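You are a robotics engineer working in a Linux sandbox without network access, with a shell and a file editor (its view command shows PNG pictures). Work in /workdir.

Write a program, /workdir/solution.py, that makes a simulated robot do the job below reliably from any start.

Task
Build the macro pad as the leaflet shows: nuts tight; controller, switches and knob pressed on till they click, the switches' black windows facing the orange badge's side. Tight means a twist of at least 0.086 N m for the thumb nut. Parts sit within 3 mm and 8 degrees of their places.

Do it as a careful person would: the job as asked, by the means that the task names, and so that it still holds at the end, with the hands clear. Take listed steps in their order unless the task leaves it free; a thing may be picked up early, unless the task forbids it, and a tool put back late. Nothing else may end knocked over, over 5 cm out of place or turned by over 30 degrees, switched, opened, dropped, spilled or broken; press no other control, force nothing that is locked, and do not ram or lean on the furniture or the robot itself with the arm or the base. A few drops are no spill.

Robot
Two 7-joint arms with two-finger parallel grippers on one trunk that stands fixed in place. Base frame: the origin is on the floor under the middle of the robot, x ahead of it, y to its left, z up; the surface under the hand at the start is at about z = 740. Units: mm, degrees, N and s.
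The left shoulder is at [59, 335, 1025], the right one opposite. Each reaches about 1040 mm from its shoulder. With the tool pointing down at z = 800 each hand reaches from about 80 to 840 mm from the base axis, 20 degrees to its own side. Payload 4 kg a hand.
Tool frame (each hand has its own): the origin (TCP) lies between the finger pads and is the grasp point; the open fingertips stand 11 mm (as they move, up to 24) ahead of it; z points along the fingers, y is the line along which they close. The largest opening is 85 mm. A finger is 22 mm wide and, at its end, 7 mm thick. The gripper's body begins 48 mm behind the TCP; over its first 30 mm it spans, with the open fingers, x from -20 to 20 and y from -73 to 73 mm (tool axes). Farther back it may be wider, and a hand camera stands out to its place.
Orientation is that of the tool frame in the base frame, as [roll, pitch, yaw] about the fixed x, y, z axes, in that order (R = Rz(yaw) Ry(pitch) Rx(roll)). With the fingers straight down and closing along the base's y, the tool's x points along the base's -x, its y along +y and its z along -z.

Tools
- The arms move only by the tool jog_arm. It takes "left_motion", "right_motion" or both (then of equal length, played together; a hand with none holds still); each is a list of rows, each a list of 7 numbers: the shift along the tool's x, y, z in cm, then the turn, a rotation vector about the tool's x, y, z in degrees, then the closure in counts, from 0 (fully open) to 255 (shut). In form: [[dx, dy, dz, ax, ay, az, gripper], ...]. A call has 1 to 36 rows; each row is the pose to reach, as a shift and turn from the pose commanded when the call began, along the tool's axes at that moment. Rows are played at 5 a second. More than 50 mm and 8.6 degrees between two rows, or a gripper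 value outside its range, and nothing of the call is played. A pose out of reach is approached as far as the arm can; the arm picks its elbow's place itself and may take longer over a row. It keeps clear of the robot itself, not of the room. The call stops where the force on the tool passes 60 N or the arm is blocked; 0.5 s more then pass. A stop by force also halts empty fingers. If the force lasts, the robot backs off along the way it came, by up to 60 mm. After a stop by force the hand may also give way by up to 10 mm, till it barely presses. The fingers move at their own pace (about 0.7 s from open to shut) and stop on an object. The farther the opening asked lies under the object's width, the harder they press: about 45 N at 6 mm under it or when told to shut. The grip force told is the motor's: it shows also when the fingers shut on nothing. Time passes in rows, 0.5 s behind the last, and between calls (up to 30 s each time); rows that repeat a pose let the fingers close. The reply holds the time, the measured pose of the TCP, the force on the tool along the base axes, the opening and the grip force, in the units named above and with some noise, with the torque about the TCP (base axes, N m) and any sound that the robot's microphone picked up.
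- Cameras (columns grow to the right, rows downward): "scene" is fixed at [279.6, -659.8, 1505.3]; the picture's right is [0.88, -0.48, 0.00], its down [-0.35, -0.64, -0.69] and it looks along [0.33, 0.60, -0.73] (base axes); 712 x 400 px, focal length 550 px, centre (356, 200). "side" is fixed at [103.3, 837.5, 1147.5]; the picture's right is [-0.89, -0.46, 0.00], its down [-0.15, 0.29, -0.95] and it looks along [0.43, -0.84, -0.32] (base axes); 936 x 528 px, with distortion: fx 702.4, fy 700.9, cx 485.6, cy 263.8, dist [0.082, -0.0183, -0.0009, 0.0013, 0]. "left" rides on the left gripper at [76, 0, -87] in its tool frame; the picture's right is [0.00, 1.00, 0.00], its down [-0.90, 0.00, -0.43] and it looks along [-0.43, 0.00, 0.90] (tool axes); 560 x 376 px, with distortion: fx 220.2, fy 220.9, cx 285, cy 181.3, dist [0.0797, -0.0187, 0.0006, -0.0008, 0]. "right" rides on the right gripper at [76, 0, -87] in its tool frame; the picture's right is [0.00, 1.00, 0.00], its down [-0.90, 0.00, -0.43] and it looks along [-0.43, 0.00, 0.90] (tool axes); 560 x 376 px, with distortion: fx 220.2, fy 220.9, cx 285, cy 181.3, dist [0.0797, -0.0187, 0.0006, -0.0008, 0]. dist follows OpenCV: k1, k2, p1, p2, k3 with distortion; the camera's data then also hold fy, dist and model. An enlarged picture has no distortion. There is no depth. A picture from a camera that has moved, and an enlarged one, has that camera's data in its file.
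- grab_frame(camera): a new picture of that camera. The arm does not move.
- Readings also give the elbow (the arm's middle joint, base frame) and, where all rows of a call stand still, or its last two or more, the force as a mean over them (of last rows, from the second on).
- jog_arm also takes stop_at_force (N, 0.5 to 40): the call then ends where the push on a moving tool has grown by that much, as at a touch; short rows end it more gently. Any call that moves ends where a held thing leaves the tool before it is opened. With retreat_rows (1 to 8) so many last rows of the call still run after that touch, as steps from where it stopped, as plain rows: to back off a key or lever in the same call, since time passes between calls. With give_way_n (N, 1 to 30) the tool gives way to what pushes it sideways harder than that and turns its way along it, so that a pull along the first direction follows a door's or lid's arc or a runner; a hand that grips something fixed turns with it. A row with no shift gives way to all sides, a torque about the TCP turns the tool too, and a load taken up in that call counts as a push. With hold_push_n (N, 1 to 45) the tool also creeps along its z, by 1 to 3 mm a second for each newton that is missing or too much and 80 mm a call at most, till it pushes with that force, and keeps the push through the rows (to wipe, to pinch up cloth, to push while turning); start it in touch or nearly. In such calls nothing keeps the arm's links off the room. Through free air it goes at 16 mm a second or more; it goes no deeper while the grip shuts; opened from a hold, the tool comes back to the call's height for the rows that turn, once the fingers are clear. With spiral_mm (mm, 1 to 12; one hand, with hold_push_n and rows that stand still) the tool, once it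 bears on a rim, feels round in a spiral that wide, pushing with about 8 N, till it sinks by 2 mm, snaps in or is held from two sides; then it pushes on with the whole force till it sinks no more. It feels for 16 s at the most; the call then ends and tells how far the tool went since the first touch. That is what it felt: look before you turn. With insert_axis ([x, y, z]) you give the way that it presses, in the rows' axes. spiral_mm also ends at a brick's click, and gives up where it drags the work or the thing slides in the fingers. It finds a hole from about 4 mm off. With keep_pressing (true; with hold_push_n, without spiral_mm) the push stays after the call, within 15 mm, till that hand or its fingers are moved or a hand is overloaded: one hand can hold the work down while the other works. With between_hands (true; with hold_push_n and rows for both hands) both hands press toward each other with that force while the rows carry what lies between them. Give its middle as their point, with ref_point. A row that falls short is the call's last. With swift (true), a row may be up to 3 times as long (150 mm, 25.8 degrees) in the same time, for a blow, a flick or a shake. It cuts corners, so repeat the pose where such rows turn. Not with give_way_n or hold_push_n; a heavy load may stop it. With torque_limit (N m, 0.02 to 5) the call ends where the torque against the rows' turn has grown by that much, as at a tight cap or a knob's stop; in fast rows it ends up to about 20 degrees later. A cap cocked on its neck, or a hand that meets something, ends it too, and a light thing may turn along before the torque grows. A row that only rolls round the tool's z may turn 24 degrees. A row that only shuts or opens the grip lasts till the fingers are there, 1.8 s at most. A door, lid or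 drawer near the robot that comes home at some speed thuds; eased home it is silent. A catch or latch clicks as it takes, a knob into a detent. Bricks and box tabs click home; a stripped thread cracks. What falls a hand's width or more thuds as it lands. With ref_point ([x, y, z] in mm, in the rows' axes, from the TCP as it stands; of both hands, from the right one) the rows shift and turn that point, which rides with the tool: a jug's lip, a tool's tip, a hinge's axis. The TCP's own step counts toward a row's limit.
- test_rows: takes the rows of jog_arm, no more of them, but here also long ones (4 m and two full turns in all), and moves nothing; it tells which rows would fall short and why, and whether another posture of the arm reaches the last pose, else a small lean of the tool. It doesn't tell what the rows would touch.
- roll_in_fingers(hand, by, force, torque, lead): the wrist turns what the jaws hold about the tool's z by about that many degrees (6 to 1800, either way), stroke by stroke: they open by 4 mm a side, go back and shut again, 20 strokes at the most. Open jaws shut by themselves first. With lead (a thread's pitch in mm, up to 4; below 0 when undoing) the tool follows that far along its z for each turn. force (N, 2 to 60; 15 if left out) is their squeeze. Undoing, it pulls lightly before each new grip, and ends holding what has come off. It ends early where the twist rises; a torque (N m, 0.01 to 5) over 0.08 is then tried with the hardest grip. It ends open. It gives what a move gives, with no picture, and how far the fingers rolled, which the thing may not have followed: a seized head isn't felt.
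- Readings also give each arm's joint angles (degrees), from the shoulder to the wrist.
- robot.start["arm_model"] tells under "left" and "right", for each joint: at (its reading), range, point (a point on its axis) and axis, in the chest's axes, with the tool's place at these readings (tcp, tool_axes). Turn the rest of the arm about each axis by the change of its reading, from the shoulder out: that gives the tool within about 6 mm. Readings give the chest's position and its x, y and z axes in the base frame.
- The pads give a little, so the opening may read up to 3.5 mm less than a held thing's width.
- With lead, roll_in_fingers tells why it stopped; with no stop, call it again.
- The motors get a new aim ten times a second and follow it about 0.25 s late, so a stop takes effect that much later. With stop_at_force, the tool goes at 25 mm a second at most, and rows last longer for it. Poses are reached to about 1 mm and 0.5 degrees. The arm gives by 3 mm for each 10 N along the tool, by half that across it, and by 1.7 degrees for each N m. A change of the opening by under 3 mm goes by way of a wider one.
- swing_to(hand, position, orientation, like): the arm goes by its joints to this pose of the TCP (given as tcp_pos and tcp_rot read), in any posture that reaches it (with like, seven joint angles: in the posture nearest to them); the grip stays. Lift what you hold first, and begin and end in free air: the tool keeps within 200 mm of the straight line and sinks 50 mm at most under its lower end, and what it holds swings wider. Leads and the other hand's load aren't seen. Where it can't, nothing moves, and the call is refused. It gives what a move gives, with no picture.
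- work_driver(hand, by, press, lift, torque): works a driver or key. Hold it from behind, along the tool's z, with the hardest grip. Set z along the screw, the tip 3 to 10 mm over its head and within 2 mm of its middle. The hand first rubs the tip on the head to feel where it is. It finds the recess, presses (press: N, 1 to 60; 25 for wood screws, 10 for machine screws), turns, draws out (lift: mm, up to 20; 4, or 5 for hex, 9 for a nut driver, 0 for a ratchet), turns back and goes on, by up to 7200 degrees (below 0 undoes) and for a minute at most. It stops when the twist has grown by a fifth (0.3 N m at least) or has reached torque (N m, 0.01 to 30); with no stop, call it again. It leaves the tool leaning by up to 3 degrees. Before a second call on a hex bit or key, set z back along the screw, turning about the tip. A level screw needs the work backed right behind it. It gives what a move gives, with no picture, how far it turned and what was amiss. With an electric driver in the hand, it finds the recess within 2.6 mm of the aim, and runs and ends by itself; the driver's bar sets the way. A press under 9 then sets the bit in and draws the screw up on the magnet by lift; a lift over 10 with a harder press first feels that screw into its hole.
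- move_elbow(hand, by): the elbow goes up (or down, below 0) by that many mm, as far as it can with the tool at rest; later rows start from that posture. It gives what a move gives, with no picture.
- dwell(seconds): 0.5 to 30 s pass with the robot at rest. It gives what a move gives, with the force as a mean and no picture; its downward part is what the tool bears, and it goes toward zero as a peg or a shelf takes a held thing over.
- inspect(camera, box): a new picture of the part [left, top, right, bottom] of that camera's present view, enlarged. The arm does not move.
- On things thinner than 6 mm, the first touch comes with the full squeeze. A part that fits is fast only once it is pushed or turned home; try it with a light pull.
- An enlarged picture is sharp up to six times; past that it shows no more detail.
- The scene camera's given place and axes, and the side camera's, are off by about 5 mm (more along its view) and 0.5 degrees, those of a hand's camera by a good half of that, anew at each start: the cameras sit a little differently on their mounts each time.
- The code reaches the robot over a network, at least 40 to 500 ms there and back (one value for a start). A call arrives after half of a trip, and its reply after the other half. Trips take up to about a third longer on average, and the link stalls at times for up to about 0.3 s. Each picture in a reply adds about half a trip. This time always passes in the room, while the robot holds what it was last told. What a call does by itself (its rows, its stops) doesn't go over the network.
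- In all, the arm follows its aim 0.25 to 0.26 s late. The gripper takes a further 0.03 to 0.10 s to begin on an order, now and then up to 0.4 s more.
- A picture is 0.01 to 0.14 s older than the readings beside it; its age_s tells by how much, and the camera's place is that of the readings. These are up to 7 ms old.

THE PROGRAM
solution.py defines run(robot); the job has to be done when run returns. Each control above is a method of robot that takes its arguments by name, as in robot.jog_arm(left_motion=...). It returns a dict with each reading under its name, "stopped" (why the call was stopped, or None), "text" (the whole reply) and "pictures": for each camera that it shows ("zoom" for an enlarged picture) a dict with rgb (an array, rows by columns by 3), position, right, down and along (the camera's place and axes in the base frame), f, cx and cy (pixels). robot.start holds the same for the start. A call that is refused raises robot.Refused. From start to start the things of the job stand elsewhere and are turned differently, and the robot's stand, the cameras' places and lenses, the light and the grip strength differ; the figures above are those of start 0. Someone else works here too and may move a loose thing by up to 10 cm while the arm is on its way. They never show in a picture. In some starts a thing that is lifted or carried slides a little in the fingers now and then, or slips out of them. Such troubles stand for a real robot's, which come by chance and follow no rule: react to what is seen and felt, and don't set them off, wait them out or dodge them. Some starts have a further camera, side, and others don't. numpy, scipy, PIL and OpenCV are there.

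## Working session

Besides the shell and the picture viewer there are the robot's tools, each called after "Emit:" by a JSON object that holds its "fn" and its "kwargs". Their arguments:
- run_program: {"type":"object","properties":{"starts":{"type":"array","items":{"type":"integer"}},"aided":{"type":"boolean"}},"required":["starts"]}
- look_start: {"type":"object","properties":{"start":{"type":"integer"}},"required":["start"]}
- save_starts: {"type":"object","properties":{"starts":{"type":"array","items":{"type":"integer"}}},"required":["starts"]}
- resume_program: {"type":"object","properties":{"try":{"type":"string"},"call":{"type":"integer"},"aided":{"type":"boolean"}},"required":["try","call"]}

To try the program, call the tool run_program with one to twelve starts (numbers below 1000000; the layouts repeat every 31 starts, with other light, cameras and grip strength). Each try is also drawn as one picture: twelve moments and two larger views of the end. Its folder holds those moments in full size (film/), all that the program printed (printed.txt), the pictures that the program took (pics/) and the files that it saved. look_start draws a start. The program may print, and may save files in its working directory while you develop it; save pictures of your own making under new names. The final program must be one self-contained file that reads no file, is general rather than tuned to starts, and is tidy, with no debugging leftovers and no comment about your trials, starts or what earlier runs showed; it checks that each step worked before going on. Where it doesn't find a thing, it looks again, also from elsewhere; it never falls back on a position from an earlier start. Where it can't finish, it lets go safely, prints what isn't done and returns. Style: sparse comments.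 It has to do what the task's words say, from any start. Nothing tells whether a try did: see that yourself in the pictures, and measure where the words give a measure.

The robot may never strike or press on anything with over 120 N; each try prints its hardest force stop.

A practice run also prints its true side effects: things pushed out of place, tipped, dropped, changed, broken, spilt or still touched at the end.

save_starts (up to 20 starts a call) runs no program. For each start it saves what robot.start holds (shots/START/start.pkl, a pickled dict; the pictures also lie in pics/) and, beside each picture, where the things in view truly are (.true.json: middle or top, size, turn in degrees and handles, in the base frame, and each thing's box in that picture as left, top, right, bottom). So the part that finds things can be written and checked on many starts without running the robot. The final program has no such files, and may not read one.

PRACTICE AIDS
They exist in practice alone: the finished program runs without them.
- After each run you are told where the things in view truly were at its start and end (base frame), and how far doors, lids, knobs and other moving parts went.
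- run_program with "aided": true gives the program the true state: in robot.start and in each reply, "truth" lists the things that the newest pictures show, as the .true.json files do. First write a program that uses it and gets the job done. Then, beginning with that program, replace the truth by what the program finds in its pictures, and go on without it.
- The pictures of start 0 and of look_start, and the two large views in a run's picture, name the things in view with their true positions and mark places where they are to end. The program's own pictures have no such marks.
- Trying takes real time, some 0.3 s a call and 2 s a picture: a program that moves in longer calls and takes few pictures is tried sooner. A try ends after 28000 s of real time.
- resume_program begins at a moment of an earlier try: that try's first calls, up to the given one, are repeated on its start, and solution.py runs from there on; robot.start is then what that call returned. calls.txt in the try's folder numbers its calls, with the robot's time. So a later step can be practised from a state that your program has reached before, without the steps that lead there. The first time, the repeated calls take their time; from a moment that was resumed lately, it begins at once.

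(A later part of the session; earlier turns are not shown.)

View /workdir/dev/m1.png

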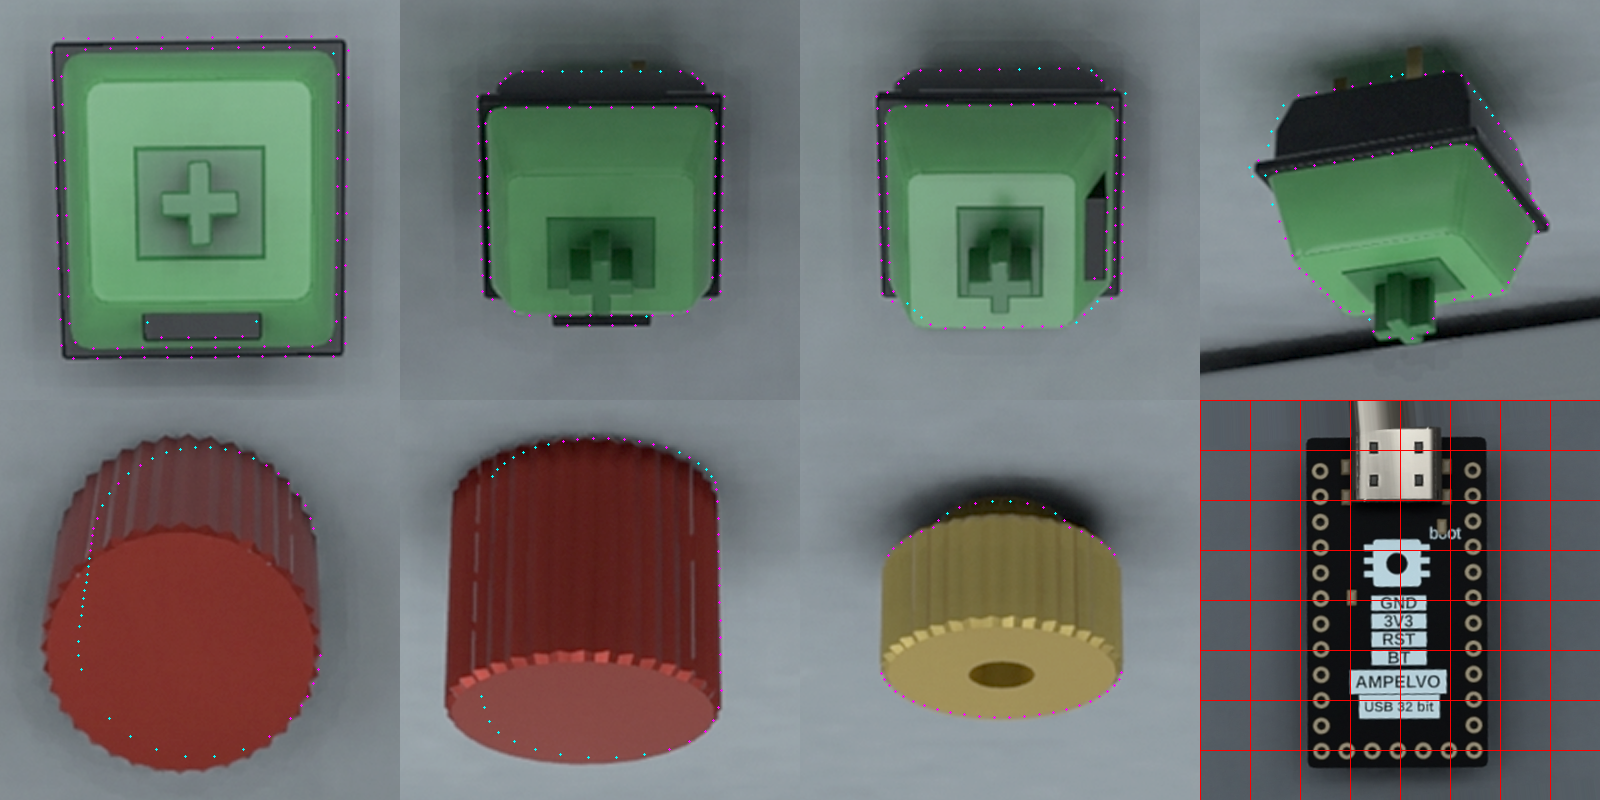

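```bash
cd /workdir; ls; wc -l src/* dev/*.py; cat src/a_core.py
```

```text
dev
pics
runs
shots
solution.py
src
start0
  412 src/a_core.py
  273 src/b_fit.py
   38 src/c_parts.py
   44 dev/ba0.py
   43 dev/ba1.py
   97 dev/base.py
   32 dev/dbg.py
   28 dev/e1.py
   32 dev/env.py
   16 dev/mont.py
   19 dev/t.py
 1034 total
"""Builds the macro pad: four plates, four thumb nuts, controller, ten switches and the knob."""
import math

import cv2
import numpy as np
from scipy.optimize import least_squares
from scipy.spatial import ConvexHull
from scipy.spatial.transform import Rotation

EX, EY, EZ = np.eye(3)
CAM_AT = np.array([76.0, 0.0, -87.0])
CAM_AXES = np.array([[0, 1, 0], [-0.90225, 0, -0.43121], [-0.43121, 0, 0.90225]])
TOOL_DOWN = np.diag([-1.0, 1.0, -1.0])
WRIST = 309.5
REACH = 726.0


class Setback(Exception):
    """A step did not work out and may be tried again."""


class GiveUp(Exception):
    """The job cannot go on."""


# ---------------------------------------------------------------- geometry

def vec(*v):
    return np.array(v, float)


def norm(v):
    return float(np.linalg.norm(v))


def unit(v):
    return np.asarray(v, float) / (np.linalg.norm(v, axis=-1, keepdims=True) + 1e-12)


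def turn(v):
    return cv2.Rodrigues(np.radians(np.asarray(v, float)))[0]


def rotvec(R):
    return Rotation.from_matrix(R).as_rotvec(degrees=True)


def rz(deg):
    return turn([0, 0, deg])


def wrap(deg, period=360.0):
    return (deg + period / 2) % period - period / 2


def angle(a, b):
    return math.degrees(math.atan2(norm(np.cross(a, b)), float(np.dot(a, b))))


def swing(a, b):
    """The shortest turn that takes direction a to b."""
    axis = np.cross(a, b)
    if norm(axis) < 1e-9:
        axis = np.cross(a, EX if abs(a[0]) < 0.9 else EY)
    return turn(unit(axis) * angle(a, b))


def bearing(v):
    return math.degrees(math.atan2(v[1], v[0]))


class Pose:
    def __init__(self, p, R=None):
        self.p = np.array(p, float)
        self.R = np.eye(3) if R is None else np.array(R, float)

    def __matmul__(self, other):
        return Pose(self.p + self.R @ other.p, self.R @ other.R)

    def __call__(self, points):
        return np.asarray(points, float) @ self.R.T + self.p

    def inv(self):
        return Pose(-self.R.T @ self.p, self.R.T)

    def moved(self, d):
        return Pose(self.p + d, self.R)

    def raised(self, dz):
        return self.moved(EZ * dz)

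    def at_height(self, z):
        return self.raised(z - self.p[2])

    @property
    def tilt(self):
        return angle(self.R[:, 2], EZ)

    @property
    def yaw(self):
        return bearing((swing(self.R[:, 2], EZ) @ self.R)[:, 0])

    def level(self):
        return Pose(self.p, rz(self.yaw))


def tool_down(yaw, lean=0.0):
    """Fingers down, the camera's side facing away from yaw; lean swings the fingers toward yaw."""
    return rz(yaw) @ TOOL_DOWN @ turn([0, -lean, 0])


def split_tool(R):
    """A tool orientation as a yaw about the vertical and a lean (rotation vector) after it."""
    lean = swing(-EZ, R[:, 2])
    return bearing(-(lean.T @ R)[:, 0]), rotvec(lean)


def tip_ahead(opening):
    return float(np.interp(opening, [10, 18, 28, 46, 65, 75, 85], [24.1, 24.0, 23.5, 21.6, 17.5, 14.6, 10.8]))


# ---------------------------------------------------------------- cameras

class View:
    """A picture with the place of its camera."""

    def __init__(self, picture, arm=None):
        self.rgb = np.ascontiguousarray(picture["rgb"])
        self.f = vec(picture["f"], picture.get("fy") or picture["f"])
        self.c = vec(picture["cx"], picture["cy"])
        self.dist = picture.get("dist")
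        self.size = vec(*self.rgb.shape[1::-1])
        self.cache = {}
        self.tool = None
        if arm is None:
            self.pos = np.array(picture["position"], float)
            self.axes = np.array([picture[k] for k in ("right", "down", "along")], float)
        else:
            self.tool, self.opening, self.hand = arm.pose, arm.opening, arm.name
            self.mount(arm.mount)

    def mount(self, error, slip=np.zeros(6)):
        R = turn(slip[3:]) @ self.tool.R
        self.pos = self.tool.p + slip[:3] + R @ (CAM_AT + error[:3])
        self.axes = CAM_AXES @ (R @ turn(error[3:])).T

    def project(self, points):
        d = (np.asarray(points, float) - self.pos) @ self.axes.T
        xy = d[..., :2] / np.maximum(d[..., 2:], 1e-3)
        if self.dist is not None:
            r = np.minimum((xy ** 2).sum(-1, keepdims=True), 3.0)
            xy = xy * (1 + r * (self.dist[0] + r * self.dist[1]))
        return self.c + self.f * xy

    def rays(self, uv):
        seen = xy = (np.asarray(uv, float) - self.c) / self.f
        for _ in range(0 if self.dist is None else 8):
            r = (xy ** 2).sum(-1, keepdims=True)
            xy = seen / (1 + r * (self.dist[0] + r * self.dist[1]))
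        return xy @ self.axes[:2] + self.axes[2]

    def on_level(self, uv, z):
        d = self.rays(uv)
        return self.pos + d * ((z - self.pos[2]) / d[..., 2:])

    def margin(self, uv):
        return np.minimum(uv, self.size - 1 - uv).min(-1)

    def sample(self, points, image=None):
        """The picture at a grid of points, and how far inside the picture each lies."""
        uv = self.project(points).astype(np.float32)
        image = self.rgb if image is None else image
        return cv2.remap(image, uv[..., 0], uv[..., 1], cv2.INTER_LINEAR, borderMode=cv2.BORDER_REPLICATE), self.margin(uv)


def level_grid(centre, z, step, rows, cols=None):
    x = (np.arange(rows) - (rows - 1) / 2) * step + centre[0]
    y = (np.arange(cols or rows) - ((cols or rows) - 1) / 2) * step + centre[1]
    X, Y = np.meshgrid(x, y, indexing="ij")
    return np.stack([X, Y, np.full_like(X, z)], -1)


def blur(image, sigma):
    return cv2.GaussianBlur(image, (0, 0), sigma)


def disc(radius):
    return cv2.getStructuringElement(cv2.MORPH_ELLIPSE, (2 * radius + 1, 2 * radius + 1))


def grow(mask, radius):
    return cv2.dilate(mask.astype(np.uint8), disc(radius)) > 0


def shrink(mask, radius):
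    return cv2.erode(mask.astype(np.uint8), disc(radius)) > 0


# ---------------------------------------------------------------- arms

class Link:
    """The connection to the robot, with its newest readings."""

    def __init__(self, robot):
        self.robot = robot
        self.last = robot.start

    def do(self, control, **args):
        try:
            reply = getattr(self.robot, control)(**args)
        except self.robot.Refused as refusal:
            raise Setback(f"{control} was refused: {refusal}") from None
        if "left_tcp_pos" in reply:
            self.last = reply
        return reply


class Arm:
    def __init__(self, link, name):
        self.link, self.name = link, name
        self.side = 1 if name == "left" else -1
        start = link.robot.start
        self.shoulder = vec(*start["chest position"]) + vec(59, 335 * self.side, 0)
        self.lens = start["pictures"][name]
        self.mount = np.zeros(6)
        self.grip = self.opening
        self.aim, self.doubt = self.pose, 0.3

    def read(self, what):
        return self.link.last[f"{self.name}_{what}"]

    @property
    def pose(self):
        return Pose(self.read("tcp_pos"), Rotation.from_euler("xyz", self.read("tcp_rot"), degrees=True).as_matrix())

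    @property
    def opening(self):
        return float(self.read("opening"))

    @property
    def force(self):
        return vec(*self.link.last.get(f"{self.name}_mean force", self.read("ft_force")))

    def twist(self, pose):
        """How far the wrist is wound at this pose, from 0 to 305 within its travel."""
        yaw, _ = split_tool(pose.R)
        wound = self.side * (yaw - bearing(pose.p - pose.R[:, 2] * WRIST - self.shoulder))
        return (wound + 30) % 360 - 30

    def stretch(self, pose):
        return norm(pose.p - pose.R[:, 2] * WRIST - self.shoulder)

    def reaches(self, pose, spare=0.0):
        to_wrist = pose.p - pose.R[:, 2] * WRIST - self.shoulder
        d = norm(to_wrist)
        if not 260 < d < REACH - spare or not -5 <= self.twist(pose) <= 300:
            return False
        along = to_wrist / d
        near = (421 ** 2 - 314.5 ** 2 + d * d) / (2 * d)
        elbow = along * near + unit(EZ - along * along[2]) * math.sqrt(max(421 ** 2 - near ** 2, 0))
        return angle(to_wrist - elbow, pose.R[:, 2]) < 110 and self.side * to_wrist[1] > -620 and to_wrist[0] > 60

    def path(self, a, b, step=45.0, spin=8.0):
        """Poses from a to b that turn the way the wrist's travel allows."""
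        (yaw_a, lean_a), (yaw_b, lean_b) = split_tool(a.R), split_tool(b.R)
        wound = self.side * (self.twist(b) - self.twist(a))
        swept = bearing(b.p - b.R[:, 2] * WRIST - self.shoulder) - bearing(a.p - a.R[:, 2] * WRIST - self.shoulder)
        by = wound + swept + wrap(yaw_b - yaw_a - wound - swept)
        if abs(wrap(yaw_b - yaw_a)) < 20 and norm(b.p - a.p) < 80:
            by = wrap(yaw_b - yaw_a)
        lean_a, lean_b = rz(-yaw_a) @ lean_a, rz(-yaw_b) @ lean_b
        n = max(1, math.ceil(norm(b.p - a.p) / step), math.ceil(math.hypot(by, norm(lean_b - lean_a)) / spin))
        return [Pose(a.p + (b.p - a.p) * t, rz(yaw_a + by * t) @ turn(lean_a + (lean_b - lean_a) * t) @ TOOL_DOWN)
                for t in np.arange(1, n + 1) / n]

    def rows(self, poses, grips):
        back = self.aim.inv()
        return [[*map(float, (back @ q).p / 10), *map(float, rotvec((back @ q).R)), float(np.clip(255 - 3 * g, 0, 255))]
                for q, g in zip(poses, grips)]

    def play(self, poses, grip=None, **options):
        """Plays poses in as many calls as needed and returns the last reply."""
        grips = list(np.broadcast_to(self.grip if grip is None else grip, len(poses)))
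        while True:
            n = 1
            while n < min(36, len(poses)) and norm(rotvec(self.aim.R.T @ poses[n].R)) < 165:
                n += 1
            reply = self.link.do("jog_arm", **{f"{self.name}_motion": self.rows(poses[:n], grips[:n])}, **options)
            self.grip = float(grips[n - 1])
            reply["short"] = "short by" in reply["text"] or "out of reach" in reply["text"]
            if reply["stopped"] or reply["short"] or "hold_push_n" in options or "give_way_n" in options:
                self.resync(poses[:n] if "on the row's line" in reply["text"] else None)
                return reply
            self.aim = poses[n - 1]
            poses, grips = poses[n:], grips[n:]
            if not poses:
                return reply

    def resync(self, line=None):
        now = self.pose
        if line is not None and norm(line[-1].p - self.aim.p) > 0.1 and norm(rotvec(line[-1].R.T @ self.aim.R)) < 0.5:
            along = unit(line[-1].p - self.aim.p)
            self.aim = self.aim.moved(along * np.dot(now.p - self.aim.p, along))
            self.doubt = max(self.doubt, 0.4)
        else:
            self.aim, self.doubt = now, 1.0

    def learn(self):
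        """In free air the tool scatters round its aim, which shows where the aim is."""
        now = self.pose
        gain = self.doubt / (self.doubt + 0.6)
        self.doubt = self.doubt * (1 - gain) + 0.05
        self.aim = Pose(self.aim.p + gain * (now.p - self.aim.p), turn(gain * rotvec(now.R @ self.aim.R.T)) @ self.aim.R)

    def move(self, *goals, grip=None, rest=0, step=45.0):
        poses = []
        for goal in goals:
            poses += self.path(poses[-1] if poses else self.aim, goal, step)
        reply = self.play(poses + poses[-1:] * rest, grip)
        if reply["stopped"] or (reply["short"] and norm(self.pose.p - goals[-1].p) > 4):
            raise Setback(f"the {self.name} hand did not get there: {reply['stopped'] or 'out of reach'}")
        self.learn()

    def settle(self, goal, within=0.4, tries=4, axes=vec(1, 1, 0)):
        """Nudges the tool until it stands close to the goal."""
        for _ in range(tries):
            off = (goal.p - self.pose.p) * axes
            if norm(off) <= within:
                return
            self.play([Pose(self.aim.p + 0.7 * off, goal.R)] * 2)

    def feel(self, goal, force, step=3.0):
        """Moves straight toward the goal and tells whether it met something on the way."""
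        return bool(self.play(self.path(self.aim, goal, step), stop_at_force=force)["stopped"])

    def set_grip(self, opening, rows=2):
        self.play([self.aim] * rows, opening)

    def camera(self, pose=None):
        view = View(self.lens, self)
        if pose is not None:
            view.tool = pose
            view.mount(self.mount)
        return view

    def look(self, point=None, zoom=1.0):
        if zoom <= 1:
            return View(self.link.do("grab_frame", camera=self.name)["pictures"][self.name], self)
        whole = self.camera()
        half = whole.size / 2 / zoom
        uv = np.clip(whole.project(point), half, whole.size - half)
        box = [int(round(x)) for x in (*(uv - half), *(uv + half))]
        return View(self.link.do("inspect", camera=self.name, box=box)["pictures"]["zoom"], self)


# ---------------------------------------------------------------- calibration on the table's grain

def grain(view, grid):
    grey, inside = view.sample(grid, view.rgb.astype(np.float32).mean(2))
    fine = blur(grey, 1.3) / (blur(grey, 7) + 1) - 1
    fine -= blur(fine, 7)
    busy = grow((np.abs(fine) > 0.035) | (inside < 3), 6)
    return np.where(busy, 0, fine).astype(np.float32), busy


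def grain_matches(a, b, grid, reach, half=22):
    """Pixel pairs that show the same spots of the table in two pictures."""
    (fine_a, busy_a), (fine_b, busy_b) = a[1], b[1]
    pairs, pad, step = [], half + reach, grid[1, 0, 0] - grid[0, 0, 0]
    for i in range(pad, grid.shape[0] - pad, 2 * half):
        for j in range(pad, grid.shape[1] - pad, 2 * half):
            patch = np.s_[i - half:i + half + 1, j - half:j + half + 1]
            if busy_a[patch].mean() > 0.1 or busy_b[patch].mean() > 0.1:
                continue
            score = cv2.matchTemplate(fine_b[i - pad:i + pad + 1, j - pad:j + pad + 1], fine_a[patch], cv2.TM_CCOEFF_NORMED)
            r, c = np.unravel_index(score.argmax(), score.shape)
            if score[r, c] < 0.55 or not (0 < r < 2 * reach and 0 < c < 2 * reach):
                continue
            dr, dc = (0.5 * (s[0] - s[2]) / (s[0] - 2 * s[1] + s[2]) for s in (score[r - 1:r + 2, c], score[r, c - 1:c + 2]))
            shift = vec(r + dr - reach, c + dc - reach, 0) * step
            pairs.append([a[0].project(grid[i, j]), b[0].project(grid[i, j] + shift)])
    return np.array(pairs).reshape(-1, 2, 2)


def solve_mount(views, spot, table):
    """The hand camera's error of place and direction, or None where the pictures don't tell it."""
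    grid = level_grid(spot, table, 0.4, 480)
    x = np.zeros(6 + 6 * len(views))
    spread = np.r_[[3.0] * 3, [0.4] * 3, np.tile([0.13] * 3 + [0.04] * 3, len(views))]

    def place(x):
        for k, view in enumerate(views):
            view.mount(x[:6], x[6 + 6 * k:12 + 6 * k])

    for reach in (34, 6):
        place(x)
        flat = [(view, grain(view, grid)) for view in views]
        links = [(a, b, grain_matches(flat[a], flat[b], grid, reach))
                 for a in range(len(views)) for b in range(a + 1, min(a + 4, len(views)))]
        links = [link for link in links if len(link[2]) >= 4]
        if len({k for link in links for k in link[:2]}) < len(views) - 1:
            return None

        def gaps(x):
            place(x)
            return np.concatenate([(views[a].on_level(uv[:, 0], table) - views[b].on_level(uv[:, 1], table))[:, :2].ravel()
                                   for a, b, uv in links])

        for scale in (1.5, 0.15) if reach > 10 else (0.12,):
            x = least_squares(lambda x: np.r_[np.arcsinh(gaps(x) / scale) * scale / 0.12, x / spread], x, x_scale=spread, max_nfev=15).x
    good = np.median(np.abs(gaps(x))) < 0.15
    return x[:6] if good else None
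```

```bash
cd /workdir; cat src/b_fit.py; cat src/c_parts.py; cat dev/dbg.py dev/env.py dev/e1.py dev/mk.sh
```

```text
# ---------------------------------------------------------------- shapes, and fitting them to pictures

AIR, PAINT, DARK, BRIGHT, HIDDEN = range(5)
BY_COLOUR, BY_LIGHT, BY_ANY = range(3)
HUES = {"yellow": (24, 6), "brass": (22, 7), "green": (66, 11), "red": (1, 6), "orange": (11, 5), "board": (72, 10), "blue": (109, 6)}


def paint_map(view, colour):
    """How surely each pixel shows that colour, from 0 to 1."""
    if colour not in view.cache:
        rgb = blur(view.rgb.astype(np.float32), 0.6)
        hue = cv2.cvtColor(rgb, cv2.COLOR_RGB2HSV)[..., 0] / 2
        top = rgb.max(2)
        vivid = (top - rgb.min(2)) / (top + 12)
        middle, width = HUES[colour]
        least = 0.36 if colour == "blue" else 0.22
        view.cache[colour] = (np.clip((vivid - least) / 0.16, 0, 1) * np.clip(2 - np.abs(wrap(hue - middle, 180)) / width, 0, 1)).astype(np.float32)
    return view.cache[colour]


def light_map(view):
    if "light" not in view.cache:
        view.cache["light"] = np.log(blur(view.rgb.astype(np.float32).mean(2), 0.6) + 12)
    return view.cache["light"]


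def layers(view, colour):
    key = ("layers", colour)
    if key not in view.cache:
        paint = paint_map(view, colour) if colour else np.zeros_like(light_map(view))
        view.cache[key] = np.dstack([paint, light_map(view), np.sqrt(view.rgb.astype(np.float32).max(2))])
    return view.cache[key]


def box(x, y, z):
    x, y = ((-a, a) if np.isscalar(a) else a for a in (x, y))
    return np.array([[a, b, c] for a in x for b in y for c in z], float)


def tapered(*levels, cut=0.0):
    """Rectangles (half x, half y, z) above one another, with their corners cut."""
    return np.array([[sx * (x - a), sy * (y - cut + a), z] for x, y, z in levels
                     for sx in (-1, 1) for sy in (-1, 1) for a in {0.0, cut}])


def drum(*levels, at=(0, 0), sides=24):
    t = np.arange(sides) * 2 * np.pi / sides
    return np.array([[at[0] + r * math.cos(a), at[1] + r * math.sin(a), z] for r, z in levels for a in t])


class Solid:
    """A convex body."""

    def __init__(self, corners, shade):
        self.corners, self.shade = corners, shade
        hull = ConvexHull(corners)
        self.planes, face = np.unique(hull.equations.round(4) + 0.0, axis=0, return_inverse=True)
        face = face.ravel()
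        self.edges = [(corners[np.delete(hull.simplices[i], k)], face[i], face[j])
                      for i, around in enumerate(hull.neighbors) for k, j in enumerate(around) if i < j and face[i] != face[j]]

    def entry(self, eye, rays):
        """Where rays from the eye enter, in lengths of the ray; inf for a miss."""
        slope = rays @ self.planes[:, :3].T
        t = -(self.planes[:, :3] @ eye + self.planes[:, 3]) / np.where(np.abs(slope) < 1e-9, 1e-9, slope)
        enter, leave = np.where(slope < 0, t, 0).max(1), np.where(slope >= 0, t, np.inf).min(1)
        return np.where(enter < leave, enter, np.inf)


class Shape:
    """A small part, made of convex bodies."""

    def __init__(self, colour, *solids):
        self.colour = colour
        self.solids = [Solid(*s) for s in solids]
        self.corners = np.vstack([s.corners for s in self.solids])
        self.middle = (self.corners.min(0) + self.corners.max(0)) / 2
        self.radius = float(np.linalg.norm(self.corners - self.middle, axis=1).max())
        marks = []
        for solid in self.solids:
            for (a, b), i, j in solid.edges:
                n = int(round(norm(b - a) / 1.3))
                marks += [[a + (b - a) * (k + 0.5) / n, unit(b - a), solid.planes[i, :3], solid.planes[j, :3]] for k in range(n)]
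        self.marks = np.array(marks)

    def cast(self, eye, points):
        t = np.array([s.entry(eye, points - eye) for s in self.solids])
        return np.where(np.isinf(t.min(0)), AIR, np.array([s.shade for s in self.solids])[t.argmin(0)]), t.min(0)

    def outline(self, eye):
        """Visible edge points, the way across each toward its weaker side, and what tells the sides apart."""
        at, along, n1, n2 = self.marks.transpose(1, 0, 2)
        sight = unit(at - eye)
        keep = (((sight * n1).sum(1) < 0) | ((sight * n2).sum(1) < 0)) & (np.abs((sight * along).sum(1)) < 0.93)
        at, across = at[keep], unit(np.cross(sight[keep], along[keep]))
        shade, t = self.cast(eye, np.vstack([at - 0.04 * across, at + 0.04 * across, at - 0.45 * across, at + 0.45 * across]))
        (a, b, far_a, far_b), t = shade.reshape(4, -1), t.reshape(4, -1)
        keep = (a != b) & (a == far_a) & (b == far_b) & (a != HIDDEN) & (b != HIDDEN) & (np.abs(t[:2].min(0) - 1) * norm(eye) < 0.5)
        rank = np.array([1, 3, 0, 2, 0])
        across = across * np.where(rank[a] > rank[b], 1, -1)[:, None]
        return at[keep], across[keep], np.where((a == PAINT) | (b == PAINT), BY_COLOUR, BY_LIGHT)[keep]


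class Sheet:
    """A plate: its top face's outline, cut-outs and prints."""

    def __init__(self, colour, thick, cue, windows=(), holes=(), prints=(), tips=()):
        self.colour, self.thick = colour, thick
        self.middle, self.radius = vec(0, 0, thick), 96.0
        self.corners = box(92, 28, (0, thick))
        marks = [(*p, thick, *n, cue, 1) for p, n in self.frame(0, 0, 86, 22, 6, 3.0)]
        for x, y, w, h in windows:
            marks += [(*p, thick, *-n, cue, 1) for p, n in self.frame(x, y, w / 2 - 1, h / 2 - 1, 1, 3.0)]
        for x, y in holes:
            marks += [(*p, thick, *-n, BY_LIGHT if prints else cue, 1) for p, n in self.ring(x, y, 2.4)]
        for x, y, r in prints:
            marks += [(*p, thick, *n, BY_LIGHT, 0) for p, n in self.ring(x, y, r)]
        for x, y, z, r in tips:
            marks += [(*p, z, *n, BY_LIGHT, 0) for p, n in self.ring(x, y, r)]
        self.marks = np.array(marks)

    @staticmethod
    def ring(x, y, r):
        return [(vec(x, y) + r * n, n) for n in drum((1, 0), sides=16)[:, :2]]

    @staticmethod
    def frame(x, y, a, b, r, step):
        marks = []
        for n, half, out in ((vec(1, 0), b, a), (vec(-1, 0), b, a), (vec(0, 1), a, b), (vec(0, -1), a, b)):
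            marks += [(vec(x, y) + n * (out + r) + n[::-1] * s, n) for s in np.linspace(-half, half, int(2 * half / step) + 1)]
        return marks

    def outline(self, eye):
        at, out = self.marks[:, :3], np.c_[self.marks[:, 3:5], np.zeros(len(self.marks))]
        sight = unit(at - eye)
        wall = -(sight * out).sum(1) * self.thick * self.marks[:, 6]
        keep = (wall < 0.12) & (sight[:, 2] < -0.3)
        across = unit(np.cross(sight, np.cross(EZ, out)))
        across *= np.sign((across * out).sum(1))[:, None]
        return at[keep], across[keep], self.marks[keep, 5].astype(int)


def finger_solids(opening):
    tip, gap = tip_ahead(opening), opening / 2 - 0.8
    return [Solid(corners * vec(1, s, 1), HIDDEN) for s in (-1, 1)
            for corners in (box(12, (gap, gap + 9), (-22, tip + 1)), box(19, (gap - 3, gap + 32), (-60, tip - 36)))
            ] + [Solid(box(21, 60, (-90, -44)), HIDDEN)]


def unblocked(view, points, blockers=()):
    free = view.margin(view.project(points)) > 4
    if view.tool is not None:
        if "fingers" not in view.cache:
            view.cache["fingers"] = finger_solids(view.opening)
        blockers = [*blockers, (view.tool, view.cache["fingers"])]
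    for pose, solids in blockers:
        back = pose.inv()
        eye = back(view.pos)
        rays = back(points) - eye
        for solid in solids:
            free &= solid.entry(eye, rays) > 1
    return free


def edge_gaps(shape, pose, view, reach, blockers=()):
    """For each visible edge point: how far off the picture shows the edge, and how clearly."""
    at, across, cue = shape.outline(pose.inv()(view.pos))
    at, across = pose(at), across @ pose.R.T
    keep = unblocked(view, at, blockers)
    at, across, cue = at[keep], across[keep], cue[keep]
    if not len(at):
        return at, across, np.zeros(0), np.zeros(0)
    pixel = norm(pose(shape.middle) - view.pos) / view.f[0]
    step = max(0.5 * pixel, reach / 14)
    span = max(1, int(round(1.3 * pixel / step)))
    n = int(math.ceil(max(reach, 1.5 * pixel) / step)) + span + 1
    s = np.arange(-n, n + 1) * step
    profile = view.sample(at[:, None] + across[:, None] * s[:, None], layers(view, shape.colour))[0]
    drop = profile[:, :-2 * span] - profile[:, 2 * span:]
    s = s[span:-span]
    cue = cue[:, None]
    shift = np.abs(drop[..., 2])
    clear = np.where(cue == BY_COLOUR, drop[..., 0] / 0.35, np.where(cue == BY_LIGHT, drop[..., 1], np.abs(drop[..., 1])) / 0.16)
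    clear = np.maximum(clear, 0)
    sharp = np.where(cue == BY_COLOUR, np.minimum(clear, 1) * (0.5 + shift + 0.3 * clear), np.sqrt(clear * (shift + 0.02)))
    best = (sharp / (sharp + 2.0) * np.exp(-0.5 * (s / (1.2 * s[-1])) ** 2))[:, 1:-1].argmax(1) + 1
    rows = np.arange(len(at))
    low, mid, high = (sharp[rows, best + k] for k in (-1, 0, 1))
    gap = s[best] + step * np.clip(0.5 * (high - low) / np.maximum(2 * mid - low - high, 1e-6), -1, 1)
    return at, across, gap, np.minimum(clear[rows, best], 1)


def refine(shape, pose, views, reaches=(2.0, 1.2, 0.7, 0.5, 0.4), prior=None, blockers=()):
    """Fits the pose to the pictures. The prior is a pose and its doubts: three in mm, three in degrees, in its own axes."""
    score = 0.0
    for reach in reaches:
        found = [edge_gaps(shape, pose, view, reach, blockers) for view in views]
        at, across, gap, clear = (np.concatenate(part) for part in zip(*found))
        if len(at) < 10:
            return pose, 0.0
        pixel = np.concatenate([np.full(len(f[0]), norm(pose.p - v.pos) / v.f[0]) for f, v in zip(found, views)])
        pivot = pose(shape.middle)
        J = np.c_[across, np.cross(at - pivot, across) * math.pi / 180]
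        H0, g0 = np.diag(1 / vec(4, 4, 4, 15, 15, 15) ** 2), np.zeros(6)
        if prior is not None:
            A = np.kron(np.eye(2), prior[0].R.T) / np.asarray(prior[1], float)[:, None]
            H0 = H0 + A.T @ A
            g0 = A.T @ A @ np.r_[prior[0](shape.middle) - pivot, rotvec(prior[0].R @ pose.R.T)]
        x = np.zeros(6)
        for scale in (reach, reach / 2, reach / 4, reach / 4):
            w = clear / (1 + ((gap - J @ x) / np.maximum(scale, 0.6 * pixel)) ** 2) ** 2 / (0.25 + pixel) ** 2
            x = np.linalg.solve(J.T @ (J * w[:, None]) + H0, J.T @ (w * gap) + g0)
        R = turn(x[3:]) @ pose.R
        pose = Pose(pivot + x[:3] - R @ shape.middle, R)
        score = float(np.mean(clear * np.exp(-0.5 * ((gap - J @ x) / (0.12 + 0.7 * pixel)) ** 2)))
    return pose, score


class Patch:
    """The surroundings of a point as one camera sees them, for comparing with drawn shapes."""

    def __init__(self, view, point, colour, half=19.0, step=0.5):
        self.view, self.point, self.step = view, point, step
        self.n = int(half / step)
        self.sight = unit(point - view.pos)
        u = unit(np.cross(view.axes[1], self.sight))
        self.axes = np.array([u, np.cross(self.sight, u)])
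        s = np.arange(-self.n, self.n + 1) * step
        grid = point + s[None, :, None] * self.axes[0] + s[:, None, None] * self.axes[1]
        fine = view.f[0] / norm(point - view.pos) * step
        seen = view.sample(grid, blur(layers(view, colour), max(0.3, fine / 3)))[0]
        self.free = unblocked(view, grid.reshape(-1, 3)).reshape(grid.shape[:2])
        self.paint, light = seen[..., 0], seen[..., 1]
        rim = np.hypot(*np.meshgrid(s, s)) > 0.75 * half
        around = light[rim & self.free & (self.paint < 0.3)]
        ground = np.percentile(around, 35) if len(around) else light.max()
        self.dark = np.clip((ground - light - 0.12) / np.clip(0.45 * (ground - 3.5), 0.18, 0.5), 0, 1) * (1 - self.paint)
        self.bright = np.clip((light - ground + 0.1) / 0.3, 0, 1)
        self.gain = {PAINT: 2 * self.paint - 1, DARK: 1.5 * self.dark - 0.8 - 0.7 * self.paint, BRIGHT: 2 * self.bright - 0.7}
        self.gain = {k: (g * self.free).astype(np.float32) for k, g in self.gain.items()}

    def draw(self, shape, pose, n):
        image = np.zeros((2 * n + 1, 2 * n + 1), np.uint8)
        eye = pose.inv()(self.view.pos)
        distance = norm(self.point - self.view.pos)
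        order = sorted(shape.solids, key=lambda s: -abs(s.corners[:, 2].mean() - eye[2]))
        for solid in order:
            d = pose(solid.corners) - self.view.pos
            uv = d @ self.axes.T * (distance / (d @ self.sight))[:, None] / self.step + n
            cv2.fillConvexPoly(image, cv2.convexHull((uv * 16).astype(np.int32)), solid.shade, shift=4)
        return image

    def place(self, shape, R):
        """The best place in the patch for the shape turned by R, and how well it fits there."""
        pose = Pose(self.point - R @ shape.middle, R)
        n = min(int(shape.radius / self.step), self.n - 1)
        image = self.draw(shape, pose, n)
        fit = sum(cv2.matchTemplate(self.gain[k], (image == k).astype(np.float32), cv2.TM_CCORR) for k in self.gain if (image == k).any())
        row, col = np.unravel_index(fit.argmax(), fit.shape)
        return float(fit[row, col]) * self.step ** 2, pose.moved((vec(col, row) + n - self.n) * self.step @ self.axes)

    def agreement(self, shape, pose):
        """From 1, where the picture shows the shape's colours and no more of them, down to 0."""
        s = np.arange(-self.n, self.n + 1) * self.step
        grid = self.point + s[None, :, None] * self.axes[0] + s[:, None, None] * self.axes[1]
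        back = pose.inv()
        shade = shape.cast(back(self.view.pos), back(grid.reshape(-1, 3)))[0].reshape(grid.shape[:2])
        inside = (shade != AIR) & (shade != HIDDEN) & self.free
        halo = grow(shade != AIR, 3) & (shade == AIR) & self.free
        right = np.choose(shade, [0, self.paint, np.maximum(self.dark, 0.4 - self.paint), self.bright, 0])
        return float((right[inside].sum() - self.paint[halo].sum()) / max(inside.sum(), 50))


# ---------------------------------------------------------------- the kit

STUDS = [(-82, 19), (-82, -19), (82, 15), (82, -15)]
PITCH = 19.05
KEYS = [((col - 2) * PITCH, row * PITCH / 2) for row in (1, -1) for col in range(5)]
GREEN_KEYS = [KEYS[5], KEYS[4]]
CONTROLLER_WINDOW = (-61, 6.8, 21.4, 36.4)
SHAFT_WINDOW = (61, 0, 14.6, 14.6)


def switch_shape(colour, a=7.2, tx=5.6, ty=5.1, top=6.0, low=5.0, lb=6.0, lk=2.0, fl=0.8, wy=6.9, wz0=2.0, wz1=4.6, post=8.2):
    return Shape(
        colour,
        (box(7.8, 7.8, (0, fl)), DARK),
        (tapered((a, a, fl), (tx, ty, top), cut=0.6), PAINT),
        (tapered((6.95, 6.95, 0), (6.95, 6.95, -lk), (lb, lb, -low), cut=0.3), DARK),
        (drum((1.95, -low), (1.95, -7.0), (1.2, -post), sides=8), DARK),
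        (box(2.9, (-wy, -5.0), (wz0, wz1)), DARK),
        (tapered((2.0, 2.0, top), (2.0, 2.0, top + 3.6), cut=1.35), PAINT))


def nut_shape(r=7.9, z0=3.0, z1=10.4, top=11.0, rt=7.4, boss=5.0):
    return Shape("brass", (drum((r, z0), (r, z1), (rt, top)), PAINT), (drum((boss, 0), (boss, z0)), PAINT))


def knob_shape(r=7.9, z1=14.4, top=15.0, rt=7.4):
    return Shape("red", (drum((r, 0), (r, z1), (rt, top)), PAINT))


SHEETS = {
    "steel base": Sheet(None, 8.0, BY_ANY, tips=[(x, y, 28.0, 1.15) for x, y in STUDS]),
    "bottom frame": Sheet("orange", 5.0, BY_COLOUR, [(0, 0, 142, 40)], STUDS),
    "circuit board": Sheet("board", 1.6, BY_COLOUR, (), STUDS, [(x, y, 4.2) for x, y in STUDS]),
    "spacer frame": Sheet(None, 3.5, BY_LIGHT, [(0, 0, 96, 39), CONTROLLER_WINDOW, SHAFT_WINDOW], STUDS),
    "switch plate": Sheet("blue", 1.5, BY_COLOUR, [(x, y, 14.4, 14.4) for x, y in KEYS] + [CONTROLLER_WINDOW, SHAFT_WINDOW], STUDS),
}

import pickle, time, os
np.set_printoptions(precision=2, suppress=True, linewidth=170)
_n=[0]
def save_view(v,tag=''):
    d={k:x for k,x in v.__dict__.items() if k not in('cache','tool','rgb')}
    d['png']=cv2.imencode('.png',v.rgb)[1]
    if v.tool is not None: d['tool']=(v.tool.p,v.tool.R)
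    d['tag']=tag; d['n']=_n[0]; _n[0]+=1; v.n=d['n']
    with open('views.pkl','ab') as f: pickle.dump(d,f)
    return v
def load_views(path):
    out=[]
    with open(path,'rb') as f:
        while True:
            try: d=pickle.load(f)
            except EOFError: return out
            v=View.__new__(View); v.__dict__.update(d); v.rgb=cv2.imdecode(d['png'],1); v.cache={}
            v.tool=Pose(*d['tool']) if 'tool' in d else None
            out.append(v)
def extra(r):
    return ' | '.join(l for l in r['text'].split('\n') if not l.startswith(('time:','left_','right_','chest','left joints','right joints')))
def show(a,tag=''):
    r=a.link.last; h=a.name
    print(tag,'t',r['time'],'p',r[h+'_tcp_pos'],'r',r[h+'_tcp_rot'],'F',a.force,'T',r[h+'_ft_torque'],'o',r[h+'_opening'],'g',r[h+'_grip_force'],extra(r)[:400])
Pose.__repr__=lambda s:f"<{s.p} tilt {s.tilt:.1f} yaw {s.yaw:.1f}>"
_do=Link.do
def _do2(self,control,**a):
    r=_do(self,control,**a)
    if 'short by' in r['text'] or 'out of reach' in r['text']: print('   SHORT',extra(r)[:300])
    return r
Link.do=_do2
import glob,sys
sys.path.insert(0,'/workdir/dev')
from mont import mont
for _f in sorted(glob.glob('/workdir/src/*.py'))+['/workdir/dev/dbg.py']: exec(compile(open(_f).read(),_f,'exec'))
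def V(run,tag=None):
    vs=load_views(glob.glob(f'/workdir/runs/{run}*/views.pkl')[0]); return [v for v in vs if tag is None or v.tag in (tag if isinstance(tag,tuple) else (tag,))]
def out(ims,name='m1',cols=3,w=None): mont([np.ascontiguousarray(i[...,::-1]) for i in ims],f'/workdir/dev/{name}.png',cols,w)
def overlay(v,shape,pose,half=None,k=2,reach=.5):
    im=cv2.resize(v.rgb,None,fx=k,fy=k,interpolation=cv2.INTER_CUBIC)
    im=(255*(im/255.)**.7).astype(np.uint8)
    at,ac,gap,cl=edge_gaps(shape,pose,v,reach)
    for p,c,g in zip((v.project(at)+.5)*k-.5,cl,gap): cv2.circle(im,tuple(np.round(p).astype(int).tolist()),1,(255,0,255) if c>.5 and abs(g)<.25 else (0,255,255),-1)
    if half:
        c=((v.project(pose(shape.middle)))*k).astype(int); h=half*k
        im=cv2.copyMakeBorder(im,h,h,h,h,0); c=np.clip(c,0,np.array(im.shape[1::-1])-2*h); im=im[c[1]:c[1]+2*h,c[0]:c[0]+2*h]
    return im
def fit_dims(make,x0,sets,iters=4,**kw):
    x=dict(x0); keys=list(x)
    for it in range(iters):
        sh=make(**x)
        for s in sets: s[0]=refine(sh,s[0],s[1],reaches=(1,.6,.4),prior=s[2] if len(s)>2 else None)[0]
        def cost(sh):
            c=0;n=0
            for s in sets:
                p=refine(sh,s[0],s[1],reaches=(.5,),prior=s[2] if len(s)>2 else None)[0]
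                for v in s[1]:
                    _,_,g,cl=edge_gaps(sh,p,v,.6); c+=(cl*np.exp(-.5*(g/.2)**2)-.5).sum()
            return -c
        for k in keys:
            d=[-.4,-.2,-.1,0,.1,.2,.4]; cs=[cost(make(**{**x,k:x[k]+e})) for e in d]; x[k]=round(x[k]+d[int(np.argmin(cs))],2)
        print(x,min(cs))
    return x
def calibrate(arm, spot):
    base=bearing(spot-arm.shoulder)
    arm.move(Pose([*spot[:2],830],tool_down(base+arm.side*10)),grip=0)
    arm.move(arm.aim.at_height(772)); arm.feel(arm.aim.at_height(750),3); table=arm.pose.p[2]-24.0; print('table',table)
    spot=vec(*spot[:2],table)
    arm.move(arm.aim.raised(50))
    views=[]
    for yaw,lean,at in [(10,0,(0,0,70)),(10,0,(85,35,70)),(10,18,(10,0,85)),(100,0,(30,-35,70)),(190,0,(0,0,70)),(190,0,(80,0,120))]:
        R=tool_down(base+arm.side*yaw,lean)
        arm.move(Pose(spot-R@at,R),grip=85,rest=2); views.append(save_view(arm.look(spot,2),'cal'))
    t=time.time(); m=solve_mount(views,spot,table); print('mount',m,time.time()-t)
    if m is not None: arm.mount=m
def peek(arm,P,yaw,at,zoom,tag,lean=0):
    R=tool_down(yaw,lean); arm.move(Pose(vec(*P)-R@at,R),rest=2); return save_view(arm.look(vec(*P),zoom),tag)
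def run(robot):
    link=Link(robot); L=Arm(link,'left'); Rr=Arm(link,'right')
    Rr.move(Pose([400,-420,950],tool_down(-30)))
    calibrate(L,vec(410,90,740))
    for tag,P,yaw in[('base',(543,10,748),0),('spacer',(469,267,756),12),('pcb',(552,285,754),12),('frame',(635,303,757),12),('plate',(718,320,753.5),12)]:
        far=P[0]>620
        for s in(-1,1):
            Q=vec(*P)+rz(yaw)@vec(0,45*s,0)
            peek(L,Q,yaw,(20 if P[0]>700 else 76,0,75),3,tag)
        peek(L,P,yaw,(-20,0,85),1.8,tag,20)
    L.move(Pose([400,420,950],tool_down(30)))
    Rr.mount=vec(2.25,-0.33,-2.01,-0.37,0,-0.04)
    for yaw,at,lean in[(0,(0,0,70),0),(0,(-10,0,65),35)]:
        peek(Rr,(716,-57,748),yaw,at,6,'knob',lean)
#!/bin/bash
cd /workdir; cat "$@" > solution.py
```

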